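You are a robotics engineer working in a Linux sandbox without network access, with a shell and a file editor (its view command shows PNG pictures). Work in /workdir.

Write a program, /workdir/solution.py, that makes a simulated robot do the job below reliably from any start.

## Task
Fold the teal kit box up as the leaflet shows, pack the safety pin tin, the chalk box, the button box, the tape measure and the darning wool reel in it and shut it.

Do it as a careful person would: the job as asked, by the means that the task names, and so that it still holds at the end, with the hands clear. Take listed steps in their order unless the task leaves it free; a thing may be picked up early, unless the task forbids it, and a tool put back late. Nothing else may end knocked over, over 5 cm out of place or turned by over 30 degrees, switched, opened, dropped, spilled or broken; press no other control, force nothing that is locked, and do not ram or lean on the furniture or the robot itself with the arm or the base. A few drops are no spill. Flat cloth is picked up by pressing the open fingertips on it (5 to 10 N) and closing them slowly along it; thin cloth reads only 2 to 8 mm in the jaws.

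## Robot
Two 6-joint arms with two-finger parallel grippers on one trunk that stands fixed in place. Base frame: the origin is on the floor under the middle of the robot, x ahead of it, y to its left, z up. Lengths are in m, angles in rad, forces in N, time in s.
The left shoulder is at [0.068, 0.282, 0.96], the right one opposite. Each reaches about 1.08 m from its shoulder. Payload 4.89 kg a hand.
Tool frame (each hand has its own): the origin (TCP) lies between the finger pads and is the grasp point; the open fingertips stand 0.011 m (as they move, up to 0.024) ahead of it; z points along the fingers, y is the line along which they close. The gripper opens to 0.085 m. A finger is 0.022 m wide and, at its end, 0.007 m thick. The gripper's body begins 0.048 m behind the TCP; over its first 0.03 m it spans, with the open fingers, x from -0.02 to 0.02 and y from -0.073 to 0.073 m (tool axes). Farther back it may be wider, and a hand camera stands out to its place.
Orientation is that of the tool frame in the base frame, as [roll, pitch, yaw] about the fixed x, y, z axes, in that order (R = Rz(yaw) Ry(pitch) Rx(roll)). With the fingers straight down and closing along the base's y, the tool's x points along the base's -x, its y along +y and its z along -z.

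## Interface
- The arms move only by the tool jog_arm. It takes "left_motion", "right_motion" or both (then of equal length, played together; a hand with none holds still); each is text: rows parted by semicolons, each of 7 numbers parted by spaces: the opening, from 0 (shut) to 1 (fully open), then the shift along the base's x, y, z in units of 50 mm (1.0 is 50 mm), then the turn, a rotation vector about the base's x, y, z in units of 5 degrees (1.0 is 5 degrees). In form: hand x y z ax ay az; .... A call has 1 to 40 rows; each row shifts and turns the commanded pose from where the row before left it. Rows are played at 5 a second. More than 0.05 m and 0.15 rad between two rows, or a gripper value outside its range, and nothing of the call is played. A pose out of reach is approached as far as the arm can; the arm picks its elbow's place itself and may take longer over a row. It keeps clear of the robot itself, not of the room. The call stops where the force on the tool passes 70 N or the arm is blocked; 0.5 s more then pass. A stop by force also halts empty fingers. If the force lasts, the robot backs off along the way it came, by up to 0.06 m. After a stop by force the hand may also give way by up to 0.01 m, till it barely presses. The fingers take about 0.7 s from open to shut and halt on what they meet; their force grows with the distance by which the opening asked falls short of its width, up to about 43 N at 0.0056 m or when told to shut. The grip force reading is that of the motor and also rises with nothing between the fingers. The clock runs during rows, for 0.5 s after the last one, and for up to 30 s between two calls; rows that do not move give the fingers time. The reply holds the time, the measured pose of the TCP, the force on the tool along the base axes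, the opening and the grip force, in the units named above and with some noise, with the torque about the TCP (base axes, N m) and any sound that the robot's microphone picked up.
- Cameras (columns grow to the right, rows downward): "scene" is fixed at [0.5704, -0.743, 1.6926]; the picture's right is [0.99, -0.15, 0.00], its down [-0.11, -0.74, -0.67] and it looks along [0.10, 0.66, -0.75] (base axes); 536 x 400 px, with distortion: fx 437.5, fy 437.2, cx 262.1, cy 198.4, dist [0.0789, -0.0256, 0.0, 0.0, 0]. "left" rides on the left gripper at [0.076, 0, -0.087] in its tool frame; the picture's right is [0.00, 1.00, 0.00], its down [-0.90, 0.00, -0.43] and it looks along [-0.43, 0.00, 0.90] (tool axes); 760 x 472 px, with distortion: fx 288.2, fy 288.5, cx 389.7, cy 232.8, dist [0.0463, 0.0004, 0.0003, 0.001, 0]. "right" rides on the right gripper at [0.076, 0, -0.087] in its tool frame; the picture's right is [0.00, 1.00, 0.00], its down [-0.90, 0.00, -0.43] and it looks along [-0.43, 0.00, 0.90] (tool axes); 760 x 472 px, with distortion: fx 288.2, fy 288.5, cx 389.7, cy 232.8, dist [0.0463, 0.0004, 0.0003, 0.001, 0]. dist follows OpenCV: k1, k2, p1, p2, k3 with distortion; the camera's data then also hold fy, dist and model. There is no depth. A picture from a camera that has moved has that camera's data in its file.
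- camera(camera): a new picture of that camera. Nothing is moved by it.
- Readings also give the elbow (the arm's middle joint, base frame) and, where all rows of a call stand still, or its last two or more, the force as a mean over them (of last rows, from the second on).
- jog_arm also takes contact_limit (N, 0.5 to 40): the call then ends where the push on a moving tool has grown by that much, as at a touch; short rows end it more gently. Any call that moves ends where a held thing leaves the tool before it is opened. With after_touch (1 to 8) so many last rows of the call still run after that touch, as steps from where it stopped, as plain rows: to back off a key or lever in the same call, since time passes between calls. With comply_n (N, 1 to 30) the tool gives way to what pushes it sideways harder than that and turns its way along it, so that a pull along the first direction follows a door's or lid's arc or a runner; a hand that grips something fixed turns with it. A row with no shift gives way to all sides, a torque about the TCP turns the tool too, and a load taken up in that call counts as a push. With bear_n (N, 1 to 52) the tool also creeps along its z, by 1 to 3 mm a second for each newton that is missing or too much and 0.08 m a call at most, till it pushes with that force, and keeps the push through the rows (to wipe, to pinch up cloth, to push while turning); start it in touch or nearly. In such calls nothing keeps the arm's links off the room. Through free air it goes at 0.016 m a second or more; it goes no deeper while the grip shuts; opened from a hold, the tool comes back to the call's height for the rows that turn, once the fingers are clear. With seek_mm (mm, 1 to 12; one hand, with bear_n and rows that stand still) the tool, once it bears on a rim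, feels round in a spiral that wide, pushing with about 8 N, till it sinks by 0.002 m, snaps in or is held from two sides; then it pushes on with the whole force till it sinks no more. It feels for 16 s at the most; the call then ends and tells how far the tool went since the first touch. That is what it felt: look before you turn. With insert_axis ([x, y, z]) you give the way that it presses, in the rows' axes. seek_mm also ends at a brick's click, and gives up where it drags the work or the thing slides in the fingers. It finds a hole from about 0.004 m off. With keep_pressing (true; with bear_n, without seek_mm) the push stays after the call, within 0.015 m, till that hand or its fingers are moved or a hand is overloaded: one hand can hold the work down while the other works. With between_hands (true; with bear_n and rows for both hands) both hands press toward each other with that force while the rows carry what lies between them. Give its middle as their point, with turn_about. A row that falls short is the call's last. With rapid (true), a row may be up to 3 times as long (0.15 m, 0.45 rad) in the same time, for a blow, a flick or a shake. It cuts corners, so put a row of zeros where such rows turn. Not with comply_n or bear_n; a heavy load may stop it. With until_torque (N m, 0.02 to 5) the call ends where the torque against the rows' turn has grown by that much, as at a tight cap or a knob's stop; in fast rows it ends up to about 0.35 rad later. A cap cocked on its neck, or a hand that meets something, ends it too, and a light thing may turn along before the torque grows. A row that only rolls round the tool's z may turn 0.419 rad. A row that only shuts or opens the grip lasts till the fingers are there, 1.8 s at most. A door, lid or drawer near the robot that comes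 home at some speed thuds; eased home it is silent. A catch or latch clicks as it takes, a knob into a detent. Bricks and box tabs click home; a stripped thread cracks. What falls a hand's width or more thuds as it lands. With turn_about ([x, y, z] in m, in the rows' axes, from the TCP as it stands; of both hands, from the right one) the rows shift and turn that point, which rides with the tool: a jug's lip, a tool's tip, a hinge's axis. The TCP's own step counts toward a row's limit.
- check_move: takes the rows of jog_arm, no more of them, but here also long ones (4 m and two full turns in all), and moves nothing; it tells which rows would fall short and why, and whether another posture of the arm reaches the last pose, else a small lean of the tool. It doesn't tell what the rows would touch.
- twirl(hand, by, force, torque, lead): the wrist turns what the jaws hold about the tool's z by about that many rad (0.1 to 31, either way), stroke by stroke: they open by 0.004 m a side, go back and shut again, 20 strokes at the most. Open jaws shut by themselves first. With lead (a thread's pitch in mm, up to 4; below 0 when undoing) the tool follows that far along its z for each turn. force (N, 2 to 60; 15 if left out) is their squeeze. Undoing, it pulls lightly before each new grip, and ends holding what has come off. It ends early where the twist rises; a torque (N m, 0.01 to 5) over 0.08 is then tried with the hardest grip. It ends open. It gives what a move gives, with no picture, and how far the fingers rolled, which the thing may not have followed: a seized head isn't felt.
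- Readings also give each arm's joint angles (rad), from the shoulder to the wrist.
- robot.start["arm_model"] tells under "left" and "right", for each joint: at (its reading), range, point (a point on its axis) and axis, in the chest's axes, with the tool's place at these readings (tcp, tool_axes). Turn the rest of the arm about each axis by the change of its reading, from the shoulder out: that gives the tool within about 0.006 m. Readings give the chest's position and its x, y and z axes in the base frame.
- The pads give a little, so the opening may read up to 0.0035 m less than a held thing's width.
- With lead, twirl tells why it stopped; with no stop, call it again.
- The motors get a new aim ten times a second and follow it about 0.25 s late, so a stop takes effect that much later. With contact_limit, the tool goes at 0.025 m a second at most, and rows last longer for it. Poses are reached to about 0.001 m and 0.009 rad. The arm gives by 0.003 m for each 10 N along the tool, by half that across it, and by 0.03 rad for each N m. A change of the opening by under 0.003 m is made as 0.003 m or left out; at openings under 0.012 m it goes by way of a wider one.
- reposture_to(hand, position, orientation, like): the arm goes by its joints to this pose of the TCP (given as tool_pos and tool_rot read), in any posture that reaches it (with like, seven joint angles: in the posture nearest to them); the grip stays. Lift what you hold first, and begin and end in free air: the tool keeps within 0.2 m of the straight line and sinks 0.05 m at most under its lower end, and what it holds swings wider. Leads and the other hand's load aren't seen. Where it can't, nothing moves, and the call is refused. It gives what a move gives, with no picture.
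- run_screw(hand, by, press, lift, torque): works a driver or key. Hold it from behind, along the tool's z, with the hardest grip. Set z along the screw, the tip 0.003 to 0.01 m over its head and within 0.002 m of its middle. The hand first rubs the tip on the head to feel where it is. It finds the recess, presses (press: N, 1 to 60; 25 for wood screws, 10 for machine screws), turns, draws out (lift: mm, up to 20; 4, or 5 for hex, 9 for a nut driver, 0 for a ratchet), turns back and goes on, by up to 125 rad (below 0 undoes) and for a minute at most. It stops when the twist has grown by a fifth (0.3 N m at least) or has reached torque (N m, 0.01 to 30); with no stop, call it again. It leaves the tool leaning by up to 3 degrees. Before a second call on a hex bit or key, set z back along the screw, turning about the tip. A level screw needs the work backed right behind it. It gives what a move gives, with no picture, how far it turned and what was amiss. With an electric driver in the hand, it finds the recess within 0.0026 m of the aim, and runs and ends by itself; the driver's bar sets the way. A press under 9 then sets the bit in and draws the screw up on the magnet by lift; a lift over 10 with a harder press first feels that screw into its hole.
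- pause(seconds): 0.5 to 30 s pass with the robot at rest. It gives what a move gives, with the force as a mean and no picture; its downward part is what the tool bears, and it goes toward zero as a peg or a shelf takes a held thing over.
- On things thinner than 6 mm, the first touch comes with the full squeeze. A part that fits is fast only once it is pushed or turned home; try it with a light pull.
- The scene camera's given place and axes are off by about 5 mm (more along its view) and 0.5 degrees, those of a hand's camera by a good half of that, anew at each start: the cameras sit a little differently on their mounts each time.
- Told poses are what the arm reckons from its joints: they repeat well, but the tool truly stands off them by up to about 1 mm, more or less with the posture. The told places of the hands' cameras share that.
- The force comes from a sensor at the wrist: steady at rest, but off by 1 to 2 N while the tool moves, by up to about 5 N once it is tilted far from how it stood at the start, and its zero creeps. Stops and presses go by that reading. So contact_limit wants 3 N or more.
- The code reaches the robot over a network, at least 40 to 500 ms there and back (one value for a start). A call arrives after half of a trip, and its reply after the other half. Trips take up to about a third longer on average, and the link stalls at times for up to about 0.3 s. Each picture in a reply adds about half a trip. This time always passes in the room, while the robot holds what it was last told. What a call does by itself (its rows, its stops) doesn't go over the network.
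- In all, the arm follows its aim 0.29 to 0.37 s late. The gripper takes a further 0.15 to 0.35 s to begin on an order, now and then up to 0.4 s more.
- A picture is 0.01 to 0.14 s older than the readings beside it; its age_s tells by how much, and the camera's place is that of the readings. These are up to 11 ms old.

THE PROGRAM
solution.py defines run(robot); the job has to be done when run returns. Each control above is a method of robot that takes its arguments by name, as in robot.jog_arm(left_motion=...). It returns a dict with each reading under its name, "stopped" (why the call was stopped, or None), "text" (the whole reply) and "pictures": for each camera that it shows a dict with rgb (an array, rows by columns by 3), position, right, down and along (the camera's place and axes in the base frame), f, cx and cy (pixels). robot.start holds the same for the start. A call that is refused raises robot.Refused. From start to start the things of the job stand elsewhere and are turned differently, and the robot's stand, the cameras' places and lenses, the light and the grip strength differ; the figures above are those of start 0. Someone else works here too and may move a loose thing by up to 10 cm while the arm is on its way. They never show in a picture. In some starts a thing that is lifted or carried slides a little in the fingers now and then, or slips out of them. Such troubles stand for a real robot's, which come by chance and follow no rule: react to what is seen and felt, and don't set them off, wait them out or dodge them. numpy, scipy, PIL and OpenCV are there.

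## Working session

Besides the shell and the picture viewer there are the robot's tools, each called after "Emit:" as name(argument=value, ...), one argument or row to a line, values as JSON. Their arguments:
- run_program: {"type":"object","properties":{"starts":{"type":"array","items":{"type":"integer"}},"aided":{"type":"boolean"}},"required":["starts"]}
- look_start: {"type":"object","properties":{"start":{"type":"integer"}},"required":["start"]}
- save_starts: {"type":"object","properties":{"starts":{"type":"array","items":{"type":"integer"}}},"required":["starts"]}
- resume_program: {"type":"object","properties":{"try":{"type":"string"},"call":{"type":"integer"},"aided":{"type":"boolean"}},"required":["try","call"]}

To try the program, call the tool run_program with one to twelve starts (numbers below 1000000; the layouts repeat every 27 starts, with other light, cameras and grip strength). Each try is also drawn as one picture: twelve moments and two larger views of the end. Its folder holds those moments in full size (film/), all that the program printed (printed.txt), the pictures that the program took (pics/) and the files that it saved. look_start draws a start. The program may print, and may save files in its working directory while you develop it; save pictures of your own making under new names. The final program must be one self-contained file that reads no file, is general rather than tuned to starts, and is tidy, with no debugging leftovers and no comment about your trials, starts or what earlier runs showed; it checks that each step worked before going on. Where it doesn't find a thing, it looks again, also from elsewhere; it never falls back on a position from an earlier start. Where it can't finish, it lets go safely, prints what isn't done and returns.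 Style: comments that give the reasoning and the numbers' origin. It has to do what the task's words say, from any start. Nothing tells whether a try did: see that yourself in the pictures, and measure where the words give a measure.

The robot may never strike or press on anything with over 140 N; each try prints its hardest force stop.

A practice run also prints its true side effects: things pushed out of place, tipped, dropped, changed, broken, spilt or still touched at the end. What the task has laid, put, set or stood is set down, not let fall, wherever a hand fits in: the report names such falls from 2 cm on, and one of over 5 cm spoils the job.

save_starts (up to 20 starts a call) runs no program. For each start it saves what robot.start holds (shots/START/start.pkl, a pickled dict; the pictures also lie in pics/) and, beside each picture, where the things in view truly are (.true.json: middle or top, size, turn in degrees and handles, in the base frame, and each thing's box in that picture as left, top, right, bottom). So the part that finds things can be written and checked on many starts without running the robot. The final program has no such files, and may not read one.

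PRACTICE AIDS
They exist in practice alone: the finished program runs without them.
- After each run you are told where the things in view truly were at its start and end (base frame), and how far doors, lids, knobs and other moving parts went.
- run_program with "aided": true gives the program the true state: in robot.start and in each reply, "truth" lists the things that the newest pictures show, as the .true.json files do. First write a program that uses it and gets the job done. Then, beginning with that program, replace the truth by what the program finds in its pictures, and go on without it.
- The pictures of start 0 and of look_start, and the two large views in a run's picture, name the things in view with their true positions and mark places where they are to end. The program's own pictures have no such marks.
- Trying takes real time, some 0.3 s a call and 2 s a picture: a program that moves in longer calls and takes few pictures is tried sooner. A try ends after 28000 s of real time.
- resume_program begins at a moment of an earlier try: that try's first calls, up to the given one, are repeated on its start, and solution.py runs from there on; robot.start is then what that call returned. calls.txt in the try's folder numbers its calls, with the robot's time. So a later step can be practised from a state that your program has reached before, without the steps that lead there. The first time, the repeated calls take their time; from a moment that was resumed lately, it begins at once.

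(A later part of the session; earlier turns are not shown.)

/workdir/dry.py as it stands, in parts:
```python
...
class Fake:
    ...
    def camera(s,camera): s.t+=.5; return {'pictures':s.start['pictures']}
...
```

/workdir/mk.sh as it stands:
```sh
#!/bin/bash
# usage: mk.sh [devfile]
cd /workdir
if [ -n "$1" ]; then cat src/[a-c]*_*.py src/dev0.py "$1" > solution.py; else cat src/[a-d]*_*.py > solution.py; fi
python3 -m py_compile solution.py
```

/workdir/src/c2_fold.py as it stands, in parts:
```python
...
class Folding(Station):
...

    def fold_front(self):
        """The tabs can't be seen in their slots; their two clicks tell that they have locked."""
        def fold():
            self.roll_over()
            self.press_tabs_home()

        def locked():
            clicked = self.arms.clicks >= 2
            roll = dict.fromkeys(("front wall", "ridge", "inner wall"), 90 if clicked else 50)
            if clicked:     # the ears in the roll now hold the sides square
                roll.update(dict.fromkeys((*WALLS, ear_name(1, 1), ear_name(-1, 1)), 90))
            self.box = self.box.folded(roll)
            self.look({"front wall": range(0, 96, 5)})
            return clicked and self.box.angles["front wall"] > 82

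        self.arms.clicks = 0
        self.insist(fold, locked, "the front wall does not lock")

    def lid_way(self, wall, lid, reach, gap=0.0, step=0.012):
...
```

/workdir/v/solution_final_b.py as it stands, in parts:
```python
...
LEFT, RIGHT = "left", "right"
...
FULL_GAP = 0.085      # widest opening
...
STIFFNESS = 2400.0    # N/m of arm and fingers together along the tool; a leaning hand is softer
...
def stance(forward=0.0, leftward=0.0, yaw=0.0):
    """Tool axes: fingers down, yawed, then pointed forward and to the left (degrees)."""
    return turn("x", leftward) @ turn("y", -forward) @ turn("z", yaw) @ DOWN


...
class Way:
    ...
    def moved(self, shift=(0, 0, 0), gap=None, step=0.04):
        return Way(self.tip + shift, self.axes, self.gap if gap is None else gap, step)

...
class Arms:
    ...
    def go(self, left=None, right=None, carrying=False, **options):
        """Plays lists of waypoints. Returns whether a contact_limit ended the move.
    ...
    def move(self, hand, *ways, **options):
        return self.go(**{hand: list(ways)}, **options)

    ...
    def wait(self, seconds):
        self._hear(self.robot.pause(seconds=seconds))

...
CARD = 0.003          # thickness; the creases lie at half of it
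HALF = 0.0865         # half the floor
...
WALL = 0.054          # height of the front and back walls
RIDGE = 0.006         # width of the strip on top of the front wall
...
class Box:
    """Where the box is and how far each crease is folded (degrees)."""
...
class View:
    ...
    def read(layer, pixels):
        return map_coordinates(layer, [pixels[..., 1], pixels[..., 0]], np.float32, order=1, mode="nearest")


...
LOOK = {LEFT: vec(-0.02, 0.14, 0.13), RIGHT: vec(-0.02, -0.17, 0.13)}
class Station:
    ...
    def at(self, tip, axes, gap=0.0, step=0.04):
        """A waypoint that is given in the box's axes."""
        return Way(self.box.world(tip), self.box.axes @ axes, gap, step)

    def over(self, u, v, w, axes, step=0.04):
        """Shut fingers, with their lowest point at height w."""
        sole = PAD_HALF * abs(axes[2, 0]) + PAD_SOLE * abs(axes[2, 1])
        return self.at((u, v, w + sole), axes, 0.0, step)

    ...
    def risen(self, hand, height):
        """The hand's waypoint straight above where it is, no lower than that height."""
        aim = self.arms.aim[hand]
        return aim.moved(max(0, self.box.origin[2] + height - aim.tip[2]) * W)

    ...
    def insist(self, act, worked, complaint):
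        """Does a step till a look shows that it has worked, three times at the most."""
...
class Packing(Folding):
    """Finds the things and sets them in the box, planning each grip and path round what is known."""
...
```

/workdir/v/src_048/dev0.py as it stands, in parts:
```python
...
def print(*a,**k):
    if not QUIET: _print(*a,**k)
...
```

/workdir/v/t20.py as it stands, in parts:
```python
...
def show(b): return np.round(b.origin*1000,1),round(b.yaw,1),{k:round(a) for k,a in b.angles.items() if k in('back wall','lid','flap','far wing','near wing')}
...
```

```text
truly, at the start (base frame, m): teal kit box middle [0.71, 0.046, 0.91], turned -180.0 degrees; safety pin tin middle [0.71, 0.339, 0.918], turned -86.0 degrees; teal kit box inside top [0.71, 0.044, 0.912], turned -180.0 degrees; chalk box middle [0.625, 0.339, 0.917], turned -93.0 degrees; button box middle [0.666, -0.391, 0.918], turned -85.0 degrees; tape measure middle [0.795, 0.339, 0.918], turned -90.0 degrees; darning wool reel middle [0.766, -0.391, 0.919], turned -90.0 degrees; teal kit box right lid wing middle [0.608, -0.179, 0.91], turned to 0.0 degrees (shut 90.0, open 0.0); teal kit box right back ear middle [0.598, -0.067, 0.91], turned to 0.0 degrees (shut 90.0, open 0.0); teal kit box right front ear middle [0.597, 0.158, 0.91], turned to -0.0 degrees (shut 90.0, open 0.0); teal kit box right side middle [0.597, 0.046, 0.91], turned to -0.0 degrees (shut 90.0, open 0.0); teal kit box inner wall middle [0.71, 0.219, 0.91], turned to -0.0 degrees (shut 90.0, open 0.0); teal kit box lid middle [0.711, -0.175, 0.91], turned to 0.0 degrees (shut 90.0, open 0.0); teal kit box wall top middle [0.71, 0.189, 0.91], turned to -0.0 degrees (shut 90.0, open 0.0); teal kit box back wall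 middle [0.711, -0.067, 0.91], turned to -0.0 degrees (shut 90.0, open 0.0); teal kit box front wall middle [0.71, 0.159, 0.91], turned to -0.0 degrees (shut 90.0, open 0.0)
truly, at the end (base frame, m): teal kit box middle [0.676, 0.045, 0.91], turned -178.0 degrees; teal kit box wall top middle [0.674, 0.128, 0.963], turned to 91.7 degrees (shut 90.0, open 0.0); teal kit box front wall middle [0.674, 0.131, 0.937], turned to 89.5 degrees (shut 90.0, open 0.0); teal kit box lid flap middle [0.674, 0.12, 0.941], turned to 87.0 degrees (shut 90.0, open 0.0); teal kit box right front ear middle [0.616, 0.126, 0.937], turned to 89.6 degrees (shut 90.0, open 0.0); teal kit box inner wall middle [0.674, 0.124, 0.937], turned to 87.8 degrees (shut 90.0, open 0.0); teal kit box back wall middle [0.679, -0.043, 0.937], turned to 87.6 degrees (shut 90.0, open 0.0); teal kit box lid middle [0.676, 0.037, 0.963], turned to 92.5 degrees (shut 90.0, open 0.0); teal kit box right back ear middle [0.621, -0.041, 0.937], turned to 89.5 degrees (shut 90.0, open 0.0); teal kit box right lid wing middle [0.594, 0.038, 0.943], turned to 88.0 degrees (shut 90.0, open 0.0); teal kit box right side middle [0.59, 0.042, 0.937], turned to 89.4 degrees (shut 90.0, open 0.0); teal kit box left lid wing middle [0.759, 0.043, 0.943], turned to 88.0 degrees (shut 90.0, open 0.0); teal kit box left side middle [0.763, 0.047, 0.937], turned to 89.4 degrees (shut 90.0, open 0.0); black project board middle [0.712, -0.026, 0.904], turned -90.0 degrees; leaflet middle [0.983, 0.006, 1.037], turned -89.0 degrees; clothes brush middle [0.91, 0.46, 0.918], turned -176.0 degrees
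truly, parts that move: teal kit box right lid wing turns from 90 (shut) to 0 (open) degrees: 0 at the start, 0 to 145.6 on the way, 88 at the end; teal kit box right back ear turns from 90 (shut) to 0 (open) degrees: 0 at the start, -55.3 to 144 on the way, 89.5 at the end; teal kit box right front ear turns from 90 (shut) to 0 (open) degrees: -0 at the start, -55.3 to 146.9 on the way, 89.6 at the end; teal kit box right side turns from 90 (shut) to 0 (open) degrees: -0 at the start, -0 to 154 on the way, 89.4 at the end; teal kit box inner wall turns from 90 (shut) to 0 (open) degrees: -0 at the start, -0 to 120.2 on the way, 87.8 at the end; teal kit box lid turns from 90 (shut) to 0 (open) degrees: 0 at the start, -0.8 to 92.5 on the way, 92.5 at the end; teal kit box wall top turns from 90 (shut) to 0 (open) degrees: -0 at the start, -0 to 94.4 on the way, 91.7 at the end; teal kit box back wall turns from 90 (shut) to 0 (open) degrees: -0 at the start, -0 to 90.5 on the way, 87.6 at the end
The box is folded, packed and shut.

start 234: the program ran to its end; ended at 578 s after 328 calls; force stops 0; side effects: none; picture: runs/053_start234/film.png
truly, at the start (base frame, m): teal kit box middle [0.715, 0.032, 0.91], turned 180.0 degrees; safety pin tin middle [0.715, 0.325, 0.918], turned -86.0 degrees; teal kit box inside top [0.715, 0.03, 0.912], turned 180.0 degrees; chalk box middle [0.63, 0.325, 0.917], turned -93.0 degrees; button box middle [0.67, -0.405, 0.918], turned -85.0 degrees; tape measure middle [0.8, 0.325, 0.918], turned -90.0 degrees; darning wool reel middle [0.77, -0.405, 0.919], turned -90.0 degrees; teal kit box right back ear middle [0.602, -0.081, 0.91], turned to 0.0 degrees (shut 90.0, open 0.0); teal kit box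 right lid wing middle [0.612, -0.193, 0.91], turned to 0.0 degrees (shut 90.0, open 0.0); teal kit box right front ear middle [0.602, 0.144, 0.91], turned to -0.0 degrees (shut 90.0, open 0.0); teal kit box right side middle [0.602, 0.032, 0.91], turned to -0.0 degrees (shut 90.0, open 0.0); teal kit box inner wall middle [0.715, 0.204, 0.91], turned to -0.0 degrees (shut 90.0, open 0.0); teal kit box wall top middle [0.715, 0.175, 0.91], turned to -0.0 degrees (shut 90.0, open 0.0); teal kit box back wall middle [0.715, -0.082, 0.91], turned to -0.0 degrees (shut 90.0, open 0.0); teal kit box front wall middle [0.715, 0.145, 0.91], turned to -0.0 degrees (shut 90.0, open 0.0); teal kit box lid middle [0.715, -0.19, 0.91], turned to 0.0 degrees (shut 90.0, open 0.0)
truly, at the end (base frame, m): teal kit box middle [0.68, 0.032, 0.91], turned -180.0 degrees; teal kit box wall top middle [0.679, 0.116, 0.963], turned to 92.2 degrees (shut 90.0, open 0.0); teal kit box front wall middle [0.679, 0.119, 0.937], turned to 89.5 degrees (shut 90.0, open 0.0); teal kit box lid flap middle [0.679, 0.108, 0.941], turned to 86.9 degrees (shut 90.0, open 0.0); teal kit box right front ear middle [0.622, 0.115, 0.937], turned to 89.6 degrees (shut 90.0, open 0.0); teal kit box inner wall middle [0.679, 0.112, 0.937], turned to 87.3 degrees (shut 90.0, open 0.0); teal kit box back wall middle [0.68, -0.055, 0.937], turned to 87.6 degrees (shut 90.0, open 0.0); teal kit box lid middle [0.68, 0.025, 0.963], turned to 92.5 degrees (shut 90.0, open 0.0); teal kit box right back ear middle [0.623, -0.052, 0.937], turned to 89.5 degrees (shut 90.0, open 0.0); teal kit box right lid wing middle [0.597, 0.028, 0.943], turned to 88.0 degrees (shut 90.0, open 0.0); teal kit box right side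 middle [0.593, 0.032, 0.937], turned to 89.4 degrees (shut 90.0, open 0.0); teal kit box left lid wing middle [0.762, 0.029, 0.943], turned to 88.0 degrees (shut 90.0, open 0.0); teal kit box left side middle [0.766, 0.033, 0.937], turned to 89.4 degrees (shut 90.0, open 0.0); black project board middle [0.716, -0.04, 0.904], turned -90.0 degrees; leaflet middle [1.004, 0.05, 1.037], turned -89.0 degrees; clothes brush middle [0.91, 0.46, 0.918], turned -176.0 degrees
truly, parts that move: teal kit box right back ear turns from 90 (shut) to 0 (open) degrees: 0 at the start, -57 to 147.6 on the way, 89.5 at the end; teal kit box right lid wing turns from 90 (shut) to 0 (open) degrees: 0 at the start, 0 to 148.8 on the way, 88 at the end; teal kit box right front ear turns from 90 (shut) to 0 (open) degrees: -0 at the start, -57.1 to 145.3 on the way, 89.6 at the end; teal kit box right side turns from 90 (shut) to 0 (open) degrees: -0 at the start, -0 to 154.5 on the way, 89.4 at the end; teal kit box inner wall turns from 90 (shut) to 0 (open) degrees: -0 at the start, -0 to 102.7 on the way, 87.3 at the end; teal kit box wall top turns from 90 (shut) to 0 (open) degrees: -0 at the start, -0 to 97 on the way, 92.2 at the end; teal kit box back wall turns from 90 (shut) to 0 (open) degrees: -0 at the start, -0.1 to 90.5 on the way, 87.6 at the end; teal kit box front wall turns from 90 (shut) to 0 (open) degrees: -0 at the start, -0 to 90.9 on the way, 89.5 at the end
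The box is folded, packed and shut.

start 238: the program ran to its end; ended at 629 s after 330 calls; force stops 0; side effects: none; picture: runs/053_start238/film.png
truly, at the start (base frame, m): teal kit box middle [0.815, 0.082, 0.91], turned 180.0 degrees; safety pin tin middle [0.815, 0.375, 0.918], turned -86.0 degrees; teal kit box inside top [0.815, 0.08, 0.912], turned 180.0 degrees; chalk box middle [0.73, 0.375, 0.917], turned -93.0 degrees; button box middle [0.77, -0.355, 0.918], turned -85.0 degrees; tape measure middle [0.9, 0.375, 0.918], turned -90.0 degrees; darning wool reel middle [0.87, -0.355, 0.919], turned -90.0 degrees; teal kit box right front ear middle [0.702, 0.194, 0.91], turned to -0.0 degrees (shut 90.0, open 0.0); teal kit box right side middle [0.702, 0.082, 0.91], turned to -0.0 degrees (shut 90.0, open 0.0); teal kit box wall top middle [0.815, 0.225, 0.91], turned to -0.0 degrees (shut 90.0, open 0.0); teal kit box inner wall middle [0.815, 0.254, 0.91], turned to -0.0 degrees (shut 90.0, open 0.0); teal kit box right lid wing middle [0.712, -0.143, 0.91], turned to 0.0 degrees (shut 90.0, open 0.0); teal kit box front wall middle [0.815, 0.195, 0.91], turned to -0.0 degrees (shut 90.0, open 0.0); teal kit box right back ear middle [0.702, -0.031, 0.91], turned to 0.0 degrees (shut 90.0, open 0.0)
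truly, at the end (base frame, m): teal kit box middle [0.776, 0.083, 0.91], turned -178.0 degrees; teal kit box wall top middle [0.774, 0.166, 0.964], turned to 86.7 degrees (shut 90.0, open 0.0); teal kit box lid flap middle [0.774, 0.159, 0.942], turned to 86.2 degrees (shut 90.0, open 0.0); teal kit box front wall middle [0.774, 0.17, 0.937], turned to 89.5 degrees (shut 90.0, open 0.0); teal kit box right front ear middle [0.716, 0.165, 0.937], turned to 89.6 degrees (shut 90.0, open 0.0); teal kit box inner wall middle [0.774, 0.163, 0.938], turned to 93.8 degrees (shut 90.0, open 0.0); teal kit box back wall middle [0.779, -0.005, 0.937], turned to 87.6 degrees (shut 90.0, open 0.0); teal kit box right back ear middle [0.721, -0.002, 0.937], turned to 89.5 degrees (shut 90.0, open 0.0); teal kit box lid middle [0.777, 0.076, 0.964], turned to 92.3 degrees (shut 90.0, open 0.0); teal kit box right lid wing middle [0.694, 0.077, 0.943], turned to 87.9 degrees (shut 90.0, open 0.0); teal kit box right side middle [0.69, 0.08, 0.937], turned to 89.3 degrees (shut 90.0, open 0.0); teal kit box left lid wing middle [0.859, 0.082, 0.943], turned to 87.9 degrees (shut 90.0, open 0.0); teal kit box left side middle [0.863, 0.086, 0.937], turned to 89.3 degrees (shut 90.0, open 0.0); black project board middle [0.816, 0.01, 0.904], turned -90.0 degrees; leaflet middle [1.113, 0.031, 1.037], turned -82.0 degrees; clothes brush middle [1.01, 0.51, 0.918], turned -176.0 degrees
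truly, parts that move: teal kit box right front ear turns from 90 (shut) to 0 (open) degrees: -0 at the start, -45.1 to 145.9 on the way, 89.6 at the end; teal kit box right side turns from 90 (shut) to 0 (open) degrees: -0 at the start, -0 to 151.2 on the way, 89.3 at the end; teal kit box wall top turns from 90 (shut) to 0 (open) degrees: -0 at the start, -0 to 86.7 on the way, 86.7 at the end; teal kit box inner wall turns from 90 (shut) to 0 (open) degrees: -0 at the start, -0 to 120.5 on the way, 93.8 at the end; teal kit box right lid wing turns from 90 (shut) to 0 (open) degrees: 0 at the start, 0 to 145.9 on the way, 87.9 at the end; teal kit box front wall turns from 90 (shut) to 0 (open) degrees: -0 at the start, -0 to 90.6 on the way, 89.5 at the end; teal kit box right back ear turns from 90 (shut) to 0 (open) degrees: 0 at the start, -45.1 to 146.6 on the way, 89.5 at the end; teal kit box lid turns from 90 (shut) to 0 (open) degrees: 0 at the start, -0.2 to 92.3 on the way, 92.3 at the end
The box is folded, packed and shut.

start 242: the program ran to its end; ended at 594 s after 329 calls; force stops 0; side effects: none; picture: runs/053_start242/film.png
truly, at the start (base frame, m): teal kit box middle [0.715, 0.031, 0.91], turned 180.0 degrees; safety pin tin middle [0.715, 0.325, 0.918], turned -86.0 degrees; teal kit box inside top [0.715, 0.03, 0.912], turned 180.0 degrees; chalk box middle [0.63, 0.325, 0.917], turned -93.0 degrees; button box middle [0.67, -0.405, 0.918], turned -85.0 degrees; tape measure middle [0.8, 0.325, 0.918], turned -90.0 degrees; darning wool reel middle [0.77, -0.405, 0.919], turned -90.0 degrees; teal kit box right front ear middle [0.602, 0.144, 0.91], turned to -0.0 degrees (shut 90.0, open 0.0); teal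 kit box inner wall middle [0.715, 0.204, 0.91], turned to -0.0 degrees (shut 90.0, open 0.0); teal kit box right lid wing middle [0.612, -0.193, 0.91], turned to 0.0 degrees (shut 90.0, open 0.0); teal kit box wall top middle [0.715, 0.175, 0.91], turned to -0.0 degrees (shut 90.0, open 0.0); teal kit box front wall middle [0.715, 0.145, 0.91], turned to -0.0 degrees (shut 90.0, open 0.0); teal kit box right back ear middle [0.602, -0.081, 0.91], turned to 0.0 degrees (shut 90.0, open 0.0); teal kit box lid middle [0.715, -0.19, 0.91], turned to 0.0 degrees (shut 90.0, open 0.0); teal kit box right side middle [0.602, 0.031, 0.91], turned to -0.0 degrees (shut 90.0, open 0.0); teal kit box lid flap middle [0.715, -0.293, 0.91], turned to 0.0 degrees (shut 90.0, open 0.0)
truly, at the end (base frame, m): teal kit box middle [0.682, 0.032, 0.91], turned -179.0 degrees; teal kit box wall top middle [0.681, 0.115, 0.963], turned to 92.1 degrees (shut 90.0, open 0.0); teal kit box front wall middle [0.681, 0.118, 0.937], turned to 89.5 degrees (shut 90.0, open 0.0); teal kit box lid flap middle [0.681, 0.107, 0.941], turned to 87.2 degrees (shut 90.0, open 0.0); teal kit box right front ear middle [0.623, 0.114, 0.937], turned to 89.6 degrees (shut 90.0, open 0.0); teal kit box inner wall middle [0.681, 0.111, 0.937], turned to 87.1 degrees (shut 90.0, open 0.0); teal kit box back wall middle [0.683, -0.056, 0.937], turned to 87.6 degrees (shut 90.0, open 0.0); teal kit box right back ear middle [0.625, -0.052, 0.937], turned to 89.5 degrees (shut 90.0, open 0.0); teal kit box lid middle [0.682, 0.024, 0.963], turned to 92.5 degrees (shut 90.0, open 0.0); teal kit box right lid wing middle [0.599, 0.027, 0.943], turned to 88.0 degrees (shut 90.0, open 0.0); teal kit box right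 side middle [0.595, 0.031, 0.937], turned to 89.4 degrees (shut 90.0, open 0.0); teal kit box left lid wing middle [0.764, 0.029, 0.943], turned to 88.0 degrees (shut 90.0, open 0.0); black project board middle [0.717, -0.04, 0.904], turned -90.0 degrees; teal kit box left side middle [0.768, 0.032, 0.937], turned to 89.4 degrees (shut 90.0, open 0.0); leaflet middle [1.001, -0.009, 1.037], turned -99.0 degrees; clothes brush middle [0.91, 0.46, 0.918], turned -176.0 degrees
truly, parts that move: teal kit box right front ear turns from 90 (shut) to 0 (open) degrees: -0 at the start, -55.2 to 145.1 on the way, 89.6 at the end; teal kit box inner wall turns from 90 (shut) to 0 (open) degrees: -0 at the start, -0 to 111.9 on the way, 87.1 at the end; teal kit box right lid wing turns from 90 (shut) to 0 (open) degrees: 0 at the start, 0 to 148 on the way, 88 at the end; teal kit box wall top turns from 90 (shut) to 0 (open) degrees: -0 at the start, -0 to 93.6 on the way, 92.1 at the end; teal kit box front wall turns from 90 (shut) to 0 (open) degrees: -0 at the start, -0 to 90.7 on the way, 89.5 at the end; teal kit box right back ear turns from 90 (shut) to 0 (open) degrees: 0 at the start, -55.2 to 146 on the way, 89.5 at the end; teal kit box lid turns from 90 (shut) to 0 (open) degrees: 0 at the start, -0.2 to 92.5 on the way, 92.5 at the end; teal kit box right side turns from 90 (shut) to 0 (open) degrees: -0 at the start, -0 to 153.9 on the way, 89.4 at the end
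The box is folded, packed and shut.
```

```bash
cd /workdir
for s in 219 225 216; do echo $s; sed -n 72,100p runs/053_start$s/calls.txt | awk '{printf "%s:%s%s ",$1,$2,substr($4,1,1)}'; echo; done
```

```text
219
72:190.6j 73:190.9c 74:191.4c 75:198.1j 76:199.9j 77:201.9j 78:203.2j 79:204.6j 80:205.8j 81:206.9j 82:210.6j 83:212.6j 84:220.7j 85:223.3j 86:227.1j 87:230.2j 88:231.3j 89:234.3j 90:236.6p 91:238.3j 92:240.2j 93:243.5j 94:245.8p 95:247.7j 96:249.6j 97:251.7j 98:254.2j 99:254.5c 100:255.0c 
225
72:182.8j 73:183.0c 74:183.3c 75:189.5j 76:191.2j 77:193.2j 78:194.5j 79:195.9j 80:196.9j 81:200.5j 82:202.6j 83:210.7j 84:213.0j 85:215.2j 86:218.0j 87:219.9j 88:222.9j 89:225.1p 90:226.7j 91:228.4j 92:230.1j 93:232.5j 94:232.6c 95:232.9c 96:241.4j 97:242.6j 98:243.8j 99:244.8j 100:245.8j 
216
72:191.3c 73:191.7c 74:198.2j 75:200.0j 76:201.2j 77:202.5j 78:203.6j 79:205.2j 80:208.9j 81:211.7j 82:220.0j 83:222.6j 84:224.9j 85:227.8j 86:228.9j 87:232.1j 88:234.4p 89:236.1j 90:238.1j 91:240.5j 92:243.1j 93:243.3c 94:243.7c 95:252.4j 96:253.7j 97:255.1j 98:256.2j 99:257.3j 100:258.5j 
```

```bash
cd /workdir && cat > v/dev219.py <<'E'
RESUME=[]
def dev(robot):
    j=Packing(robot); a=j.arms
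    def truth():
        th={}
        for c in ('left','right'):
            for t in robot.camera(camera=c).get('truth',[]): th[t['name']]=t
        return th
    def rep(tag):
        th=truth(); b=th.get('teal kit box')
        print(tag,b and (b['centre'],b['yaw']),[(n,th['teal kit box '+n]['now'],th['teal kit box '+n]['centre']) for n in ('front wall','wall top','inner wall') if 'teal kit box '+n in th]); return b
    b=rep('start'); j.box=Box((*b['centre'][:2],.9095),b['yaw']%360-180)
    a.aim[LEFT]=a.aim[LEFT].moved(gap=FULL_GAP); a.aim[RIGHT]=a.aim[RIGHT].moved(gap=0)
    a.go([j.risen(LEFT,.09)],[j.at(LOOK[RIGHT],stance())])
    v=HALF-RIDGE-.001; top=WALL+CARD
    a.move(LEFT,j.over(0,v,.09,stance()))
    for f in (15,25,35,48):
        a.move(LEFT,j.over(0,v,top+.008,stance()),j.over(0,v,top-f/STIFFNESS,stance(),.005)); a.wait(1)
        show(j,LEFT,f); a.move(LEFT,j.over(0,v,top+.015,stance(),.008)); rep('after %d'%f)
    a.wait(10); rep('later')
E
./mk.sh v/dev219.py
```

```text
(no output)
```

Emit:
resume_program(
  try="053_start219",
  call=97,
  aided=true,
)

```text
start 219: the program ran to its end; ended at 294 s after 27 calls; force stops 0; side effects: none; picture: runs/054_start219/film.png
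truly, at the start (base frame, m): teal kit box middle [0.765, 0.081, 0.91], turned 180.0 degrees; safety pin tin middle [0.765, 0.375, 0.918], turned -86.0 degrees; teal kit box inside top [0.765, 0.08, 0.912], turned 180.0 degrees; chalk box middle [0.68, 0.375, 0.917], turned -93.0 degrees; button box middle [0.72, -0.355, 0.918], turned -85.0 degrees; tape measure middle [0.85, 0.375, 0.918], turned -90.0 degrees; darning wool reel middle [0.82, -0.355, 0.919], turned -90.0 degrees; teal kit box right lid wing middle [0.662, -0.143, 0.91], turned to 0.0 degrees (shut 90.0, open 0.0); teal kit box right back ear middle [0.652, -0.031, 0.91], turned to 0.0 degrees (shut 90.0, open 0.0); teal kit box right front ear middle [0.652, 0.194, 0.91], turned to -0.0 degrees (shut 90.0, open 0.0); teal kit box lid middle [0.765, -0.14, 0.91], turned to 0.0 degrees (shut 90.0, open 0.0); teal kit box lid flap middle [0.765, -0.243, 0.91], turned to 0.0 degrees (shut 90.0, open 0.0); teal kit box back wall middle [0.765, -0.032, 0.91], turned to -0.0 degrees (shut 90.0, open 0.0); teal kit box right side middle [0.652, 0.081, 0.91], turned to -0.0 degrees (shut 90.0, open 0.0); black project board middle [0.765, 0.01, 0.904], turned -90.0 degrees; teal kit box inner wall middle [0.765, 0.254, 0.91], turned to -0.0 degrees (shut 90.0, open 0.0)
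truly, at the end (base frame, m): teal kit box middle [0.722, 0.083, 0.911], turned -180.0 degrees; safety pin tin middle [0.766, 0.375, 0.918], turned -86.0 degrees; teal kit box inside top [0.722, 0.081, 0.912], turned -180.0 degrees; chalk box middle [0.681, 0.375, 0.917], turned -93.0 degrees; button box middle [0.721, -0.355, 0.918], turned -85.0 degrees; tape measure middle [0.851, 0.375, 0.918], turned -90.0 degrees; darning wool reel middle [0.821, -0.355, 0.919], turned -90.0 degrees; teal kit box wall top middle [0.721, 0.166, 0.963], turned to 93.4 degrees (shut 90.0, open 0.0); teal kit box inner wall middle [0.721, 0.162, 0.937], turned to 85.8 degrees (shut 90.0, open 0.0); teal kit box front wall middle [0.721, 0.169, 0.937], turned to 89.5 degrees (shut 90.0, open 0.0); teal kit box right front ear middle [0.664, 0.166, 0.937], turned to 89.6 degrees (shut 90.0, open 0.0); teal kit box right side middle [0.635, 0.082, 0.937], turned to 89.8 degrees (shut 90.0, open 0.0); teal kit box left side middle [0.808, 0.083, 0.937], turned to 89.8 degrees (shut 90.0, open 0.0); teal kit box right back ear middle [0.665, -0.004, 0.937], turned to 84.8 degrees (shut 90.0, open 0.0); teal kit box lid middle [0.723, -0.139, 0.91], turned to 0.1 degrees (shut 90.0, open 0.0); teal kit box back wall middle [0.722, -0.031, 0.911], turned to -0.2 degrees (shut 90.0, open 0.0)
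truly, parts that move: teal kit box right lid wing turns from 90 (shut) to 0 (open) degrees: 0 at the start, 0 to 0 on the way, 0 at the end; teal kit box right back ear turns from 90 (shut) to 0 (open) degrees: 0 at the start, -48.2 to 147.6 on the way, 84.8 at the end; teal kit box right front ear turns from 90 (shut) to 0 (open) degrees: -0 at the start, -48.2 to 147.8 on the way, 89.6 at the end; teal kit box lid turns from 90 (shut) to 0 (open) degrees: 0 at the start, 0 to 0.1 on the way, 0.1 at the end; teal kit box lid flap turns from 90 (shut) to 0 (open) degrees: 0 at the start, 0 to 0 on the way, 0 at the end; teal kit box back wall turns from 90 (shut) to 0 (open) degrees: -0 at the start, -0.2 to -0 on the way, -0.2 at the end; teal kit box right side turns from 90 (shut) to 0 (open) degrees: -0 at the start, -0 to 152 on the way, 89.8 at the end; teal kit box inner wall turns from 90 (shut) to 0 (open) degrees: -0 at the start, -0 to 122.3 on the way, 85.8 at the end
start ([0.721, 0.083, 0.91], -180.0) [('front wall', 89.6, [0.721, 0.17, 0.937]), ('wall top', 78.4, [0.721, 0.166, 0.964]), ('inner wall', 100.7, [0.721, 0.162, 0.939])]
15 l t260 [-0.2 79.3 56.9] e [-0.2 -0.2  6.2] F [-1.9  0.3 14.1] w 0.0
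after 15 ([0.721, 0.083, 0.91], -180.0) [('front wall', 89.6, [0.721, 0.17, 0.937]), ('wall top', 78.7, [0.721, 0.166, 0.964]), ('inner wall', 100.4, [0.721, 0.162, 0.939])]
25 l t266 [ 0.  78.8 56.9] e [ 0.  -0.7 10.4] F [-1.2 -1.  20.7] w 0.0
after 25 ([0.721, 0.083, 0.911], -180.0) [('front wall', 89.6, [0.721, 0.169, 0.937]), ('wall top', 79.7, [0.721, 0.166, 0.964]), ('inner wall', 99.4, [0.721, 0.162, 0.939])]
35 l t273 [-0.4 78.3 55.8] e [-0.4 -1.2 13.4] F [-4.7 -3.  27. ] w 0.0
after 35 ([0.721, 0.083, 0.911], -180.0) [('front wall', 89.5, [0.721, 0.17, 0.937]), ('wall top', 88.1, [0.721, 0.166, 0.964]), ('inner wall', 91.1, [0.721, 0.162, 0.938])]
48 l t280 [-0.  78.4 55.1] e [-0.  -1.1 18.1] F [-5.9 -2.  35.6] w 0.0
after 48 ([0.722, 0.083, 0.911], -180.0) [('front wall', 89.5, [0.721, 0.169, 0.937]), ('wall top', 93.4, [0.721, 0.166, 0.963]), ('inner wall', 85.8, [0.721, 0.162, 0.937])]
later ([0.722, 0.083, 0.911], -180.0) [('front wall', 89.5, [0.721, 0.169, 0.937]), ('wall top', 93.4, [0.721, 0.166, 0.963]), ('inner wall', 85.8, [0.721, 0.162, 0.937])]
== call 27 end
```

```bash
cd /workdir && python3 - <<'E'
p='src/c2_fold.py'; s=open(p).read()
old='''    def fold_front(self):
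'''
new='''    def level_ridge(self):
        """The tabs click while the ridge is still 10 degrees aslant, and friction can keep it
        so. Some 30 N straight over the inner wall seat it; aiming 20 mm too deep gives 35 to 48."""
        def way(above, step=0.04):
            return self.over(0, HALF - RIDGE - 0.001, WALL + CARD + above, stance(), step)

        self.arms.move(LEFT, way(0.04), way(0.008), way(-0.02, 0.005))
        self.arms.wait(1)
        self.arms.move(LEFT, way(0.008, 0.008), way(0.07))

    def fold_front(self):
'''
assert s.count(old)==1; s=s.replace(old,new)
old='''        self.insist(fold, locked, "the front wall does not lock")
'''
assert s.count(old)==1; s=s.replace(old,old+"        self.level_ridge()\n")
open(p,'w').write(s)
E
./mk.sh && awk 'length>120' solution.py | wc -l && diff v/solution_final_b.py solution.py; cp solution.py v/solution_final_c.py; md5sum solution.py
```

```text
0
1131a1132,1141
>     def level_ridge(self):
>         """The tabs click while the ridge is still 10 degrees aslant, and friction can keep it
>         so. Some 30 N straight over the inner wall seat it; aiming 20 mm too deep gives 35 to 48."""
>         def way(above, step=0.04):
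>             return self.over(0, HALF - RIDGE - 0.001, WALL + CARD + above, stance(), step)
> 
>         self.arms.move(LEFT, way(0.04), way(0.008), way(-0.02, 0.005))
>         self.arms.wait(1)
>         self.arms.move(LEFT, way(0.008, 0.008), way(0.07))
> 
1148a1159
>         self.level_ridge()
e15f166f188d12b2c32576dc743cca62  solution.py
```

Emit:
run_program(
  starts=[327,333,346,344,326,332,334,338,341,342,348,349],
)

```text
start 327: the program ran to its end; ended at 610 s after 332 calls; force stops 0; side effects: none; picture: runs/055_start327/film.png
truly, at the start (base frame, m): teal kit box middle [0.765, 0.081, 0.91], turned 180.0 degrees; safety pin tin middle [0.765, 0.375, 0.918], turned -86.0 degrees; teal kit box inside top [0.765, 0.08, 0.912], turned 180.0 degrees; chalk box middle [0.68, 0.375, 0.917], turned -93.0 degrees; button box middle [0.72, -0.355, 0.918], turned -85.0 degrees; tape measure middle [0.85, 0.375, 0.918], turned -90.0 degrees; darning wool reel middle [0.82, -0.355, 0.919], turned -90.0 degrees; teal kit box right front ear middle [0.652, 0.194, 0.91], turned to -0.0 degrees (shut 90.0, open 0.0); teal kit box right side middle [0.652, 0.081, 0.91], turned to -0.0 degrees (shut 90.0, open 0.0); teal kit box right lid wing middle [0.662, -0.143, 0.91], turned to 0.0 degrees (shut 90.0, open 0.0); teal kit box inner wall middle [0.765, 0.254, 0.91], turned to -0.0 degrees (shut 90.0, open 0.0); teal kit box wall top middle [0.765, 0.225, 0.91], turned to -0.0 degrees (shut 90.0, open 0.0); teal kit box right back ear middle [0.652, -0.031, 0.91], turned to 0.0 degrees (shut 90.0, open 0.0); teal kit box front wall middle [0.765, 0.195, 0.91], turned to -0.0 degrees (shut 90.0, open 0.0); teal kit box lid middle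 [0.765, -0.14, 0.91], turned to 0.0 degrees (shut 90.0, open 0.0)
truly, at the end (base frame, m): teal kit box middle [0.728, 0.081, 0.91], turned -180.0 degrees; teal kit box wall top middle [0.728, 0.164, 0.963], turned to 92.5 degrees (shut 90.0, open 0.0); teal kit box front wall middle [0.728, 0.168, 0.937], turned to 89.5 degrees (shut 90.0, open 0.0); teal kit box lid flap middle [0.728, 0.156, 0.941], turned to 87.5 degrees (shut 90.0, open 0.0); teal kit box right front ear middle [0.67, 0.164, 0.937], turned to 89.6 degrees (shut 90.0, open 0.0); teal kit box inner wall middle [0.728, 0.161, 0.937], turned to 86.9 degrees (shut 90.0, open 0.0); teal kit box back wall middle [0.728, -0.007, 0.937], turned to 88.0 degrees (shut 90.0, open 0.0); teal kit box right back ear middle [0.671, -0.003, 0.937], turned to 89.5 degrees (shut 90.0, open 0.0); teal kit box lid middle [0.728, 0.074, 0.963], turned to 92.1 degrees (shut 90.0, open 0.0); teal kit box right lid wing middle [0.645, 0.077, 0.943], turned to 88.0 degrees (shut 90.0, open 0.0); teal kit box right side middle [0.641, 0.081, 0.937], turned to 89.5 degrees (shut 90.0, open 0.0); teal kit box left lid wing middle [0.811, 0.078, 0.943], turned to 88.0 degrees (shut 90.0, open 0.0); teal kit box left side middle [0.815, 0.081, 0.937], turned to 89.5 degrees (shut 90.0, open 0.0); black project board middle [0.767, 0.01, 0.904], turned -90.0 degrees; leaflet middle [1.064, 0.033, 1.037], turned -85.0 degrees; clothes brush middle [0.96, 0.51, 0.918], turned -176.0 degrees
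truly, parts that move: teal kit box right front ear turns from 90 (shut) to 0 (open) degrees: -0 at the start, -45.4 to 146.8 on the way, 89.6 at the end; teal kit box right side turns from 90 (shut) to 0 (open) degrees: -0 at the start, -0 to 151.3 on the way, 89.5 at the end; teal kit box right lid wing turns from 90 (shut) to 0 (open) degrees: 0 at the start, 0 to 146.5 on the way, 88 at the end; teal kit box inner wall turns from 90 (shut) to 0 (open) degrees: -0 at the start, -0 to 120.9 on the way, 86.9 at the end; teal kit box wall top turns from 90 (shut) to 0 (open) degrees: -0 at the start, -0 to 94.6 on the way, 92.5 at the end; teal kit box right back ear turns from 90 (shut) to 0 (open) degrees: 0 at the start, -45.4 to 145.1 on the way, 89.5 at the end; teal kit box front wall turns from 90 (shut) to 0 (open) degrees: -0 at the start, -0 to 90.6 on the way, 89.5 at the end; teal kit box lid turns from 90 (shut) to 0 (open) degrees: 0 at the start, -0.1 to 92.1 on the way, 92.1 at the end
The box is folded, packed and shut.

start 333: the program ran to its end; ended at 647 s after 330 calls; force stops 0; side effects: none; picture: runs/055_start333/film.png
truly, at the start (base frame, m): teal kit box middle [0.765, 0.082, 0.91], turned 180.0 degrees; safety pin tin middle [0.765, 0.375, 0.918], turned -86.0 degrees; teal kit box inside top [0.765, 0.08, 0.912], turned 180.0 degrees; chalk box middle [0.68, 0.375, 0.917], turned -93.0 degrees; button box middle [0.72, -0.355, 0.918], turned -85.0 degrees; tape measure middle [0.85, 0.375, 0.918], turned -90.0 degrees; darning wool reel middle [0.82, -0.355, 0.919], turned -90.0 degrees; teal kit box right lid wing middle [0.662, -0.143, 0.91], turned to 0.0 degrees (shut 90.0, open 0.0); teal kit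 box right back ear middle [0.652, -0.031, 0.91], turned to 0.0 degrees (shut 90.0, open 0.0); teal kit box right front ear middle [0.652, 0.194, 0.91], turned to -0.0 degrees (shut 90.0, open 0.0); teal kit box inner wall middle [0.765, 0.254, 0.91], turned to -0.0 degrees (shut 90.0, open 0.0); teal kit box right side middle [0.652, 0.082, 0.91], turned to -0.0 degrees (shut 90.0, open 0.0); teal kit box wall top middle [0.765, 0.225, 0.91], turned to -0.0 degrees (shut 90.0, open 0.0); teal kit box lid middle [0.765, -0.14, 0.91], turned to 0.0 degrees (shut 90.0, open 0.0); teal kit box front wall middle [0.765, 0.195, 0.91], turned to -0.0 degrees (shut 90.0, open 0.0); teal kit box back wall middle [0.765, -0.032, 0.91], turned to -0.0 degrees (shut 90.0, open 0.0)
truly, at the end (base frame, m): teal kit box middle [0.73, 0.079, 0.91], turned -179.0 degrees; teal kit box wall top middle [0.727, 0.162, 0.963], turned to 94.7 degrees (shut 90.0, open 0.0); teal kit box front wall middle [0.727, 0.166, 0.937], turned to 89.5 degrees (shut 90.0, open 0.0); teal kit box lid flap middle [0.728, 0.155, 0.941], turned to 86.7 degrees (shut 90.0, open 0.0); teal kit box right front ear middle [0.67, 0.161, 0.937], turned to 89.6 degrees (shut 90.0, open 0.0); teal kit box inner wall middle [0.728, 0.159, 0.937], turned to 85.3 degrees (shut 90.0, open 0.0); teal kit box back wall middle [0.732, -0.009, 0.937], turned to 87.9 degrees (shut 90.0, open 0.0); teal kit box lid middle [0.73, 0.072, 0.963], turned to 92.3 degrees (shut 90.0, open 0.0); teal kit box right back ear middle [0.674, -0.006, 0.937], turned to 89.5 degrees (shut 90.0, open 0.0); teal kit box right lid wing middle [0.647, 0.073, 0.943], turned to 88.0 degrees (shut 90.0, open 0.0); teal kit box right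 side middle [0.643, 0.077, 0.937], turned to 89.8 degrees (shut 90.0, open 0.0); teal kit box left lid wing middle [0.812, 0.077, 0.943], turned to 88.0 degrees (shut 90.0, open 0.0); teal kit box left side middle [0.816, 0.081, 0.937], turned to 89.8 degrees (shut 90.0, open 0.0); black project board middle [0.767, 0.01, 0.904], turned -90.0 degrees; leaflet middle [1.064, 0.061, 1.037], turned -85.0 degrees; clothes brush middle [0.96, 0.51, 0.918], turned -176.0 degrees
truly, parts that move: teal kit box right lid wing turns from 90 (shut) to 0 (open) degrees: 0 at the start, 0 to 146.7 on the way, 88 at the end; teal kit box right back ear turns from 90 (shut) to 0 (open) degrees: 0 at the start, -48.3 to 145.8 on the way, 89.5 at the end; teal kit box right front ear turns from 90 (shut) to 0 (open) degrees: -0 at the start, -48.3 to 146.4 on the way, 89.6 at the end; teal kit box inner wall turns from 90 (shut) to 0 (open) degrees: -0 at the start, -0 to 107.7 on the way, 85.3 at the end; teal kit box right side turns from 90 (shut) to 0 (open) degrees: -0 at the start, -0 to 152 on the way, 89.8 at the end; teal kit box wall top turns from 90 (shut) to 0 (open) degrees: -0 at the start, -0 to 97.4 on the way, 94.7 at the end; teal kit box lid turns from 90 (shut) to 0 (open) degrees: 0 at the start, 0 to 92.3 on the way, 92.3 at the end; teal kit box front wall turns from 90 (shut) to 0 (open) degrees: -0 at the start, -0 to 90.8 on the way, 89.5 at the end
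The box is folded, packed and shut.

start 346: the program ran to its end; ended at 629 s after 339 calls; force stops 0; side effects: none; picture: runs/055_start346/film.png
truly, at the start (base frame, m): teal kit box middle [0.815, 0.082, 0.91], turned 180.0 degrees; safety pin tin middle [0.815, 0.375, 0.918], turned -86.0 degrees; teal kit box inside top [0.815, 0.08, 0.912], turned 180.0 degrees; chalk box middle [0.73, 0.375, 0.917], turned -93.0 degrees; button box middle [0.77, -0.355, 0.918], turned -85.0 degrees; tape measure middle [0.9, 0.375, 0.918], turned -90.0 degrees; darning wool reel middle [0.87, -0.355, 0.919], turned -90.0 degrees; teal kit box right front ear middle [0.702, 0.194, 0.91], turned to -0.0 degrees (shut 90.0, open 0.0); teal kit box right side middle [0.702, 0.082, 0.91], turned to -0.0 degrees (shut 90.0, open 0.0)
truly, at the end (base frame, m): teal kit box middle [0.781, 0.083, 0.91], turned -179.0 degrees; teal kit box wall top middle [0.779, 0.166, 0.963], turned to 93.8 degrees (shut 90.0, open 0.0); teal kit box front wall middle [0.779, 0.169, 0.937], turned to 89.5 degrees (shut 90.0, open 0.0); teal kit box lid flap middle [0.779, 0.158, 0.941], turned to 87.1 degrees (shut 90.0, open 0.0); teal kit box right front ear middle [0.721, 0.165, 0.937], turned to 89.6 degrees (shut 90.0, open 0.0); teal kit box inner wall middle [0.779, 0.162, 0.937], turned to 85.4 degrees (shut 90.0, open 0.0); teal kit box lid middle [0.781, 0.075, 0.963], turned to 92.6 degrees (shut 90.0, open 0.0); teal kit box back wall middle [0.783, -0.005, 0.937], turned to 87.6 degrees (shut 90.0, open 0.0); teal kit box right back ear middle [0.725, -0.002, 0.937], turned to 89.5 degrees (shut 90.0, open 0.0); teal kit box right lid wing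 middle [0.698, 0.077, 0.943], turned to 88.0 degrees (shut 90.0, open 0.0); teal kit box right side middle [0.694, 0.081, 0.937], turned to 89.7 degrees (shut 90.0, open 0.0); teal kit box left lid wing middle [0.863, 0.081, 0.943], turned to 88.0 degrees (shut 90.0, open 0.0); teal kit box left side middle [0.867, 0.085, 0.937], turned to 89.7 degrees (shut 90.0, open 0.0); black project board middle [0.817, 0.01, 0.904], turned -90.0 degrees; leaflet middle [1.113, 0.031, 1.037], turned -82.0 degrees; clothes brush middle [1.01, 0.51, 0.918], turned -176.0 degrees
truly, parts that move: teal kit box right front ear turns from 90 (shut) to 0 (open) degrees: -0 at the start, -37.6 to 145.7 on the way, 89.6 at the end; teal kit box right side turns from 90 (shut) to 0 (open) degrees: -0 at the start, -0 to 149.3 on the way, 89.7 at the end; teal kit box front wall turns from 90 (shut) to 0 (open) degrees: -0 at the start, -0 to 90.9 on the way, 89.5 at the end; teal kit box lid turns from 90 (shut) to 0 (open) degrees: 0 at the start, -0.1 to 92.6 on the way, 92.6 at the end; teal kit box wall top turns from 90 (shut) to 0 (open) degrees: -0 at the start, -0 to 97.8 on the way, 93.8 at the end; teal kit box inner wall turns from 90 (shut) to 0 (open) degrees: -0 at the start, -0 to 106 on the way, 85.4 at the end; teal kit box right lid wing turns from 90 (shut) to 0 (open) degrees: 0 at the start, 0 to 146.1 on the way, 88 at the end; teal kit box back wall turns from 90 (shut) to 0 (open) degrees: -0 at the start, -0 to 90.5 on the way, 87.6 at the end
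The box is folded, packed and shut.

start 344: the program ran to its end; ended at 699 s after 373 calls; force stops 0; side effects: none; picture: runs/055_start344/film.png
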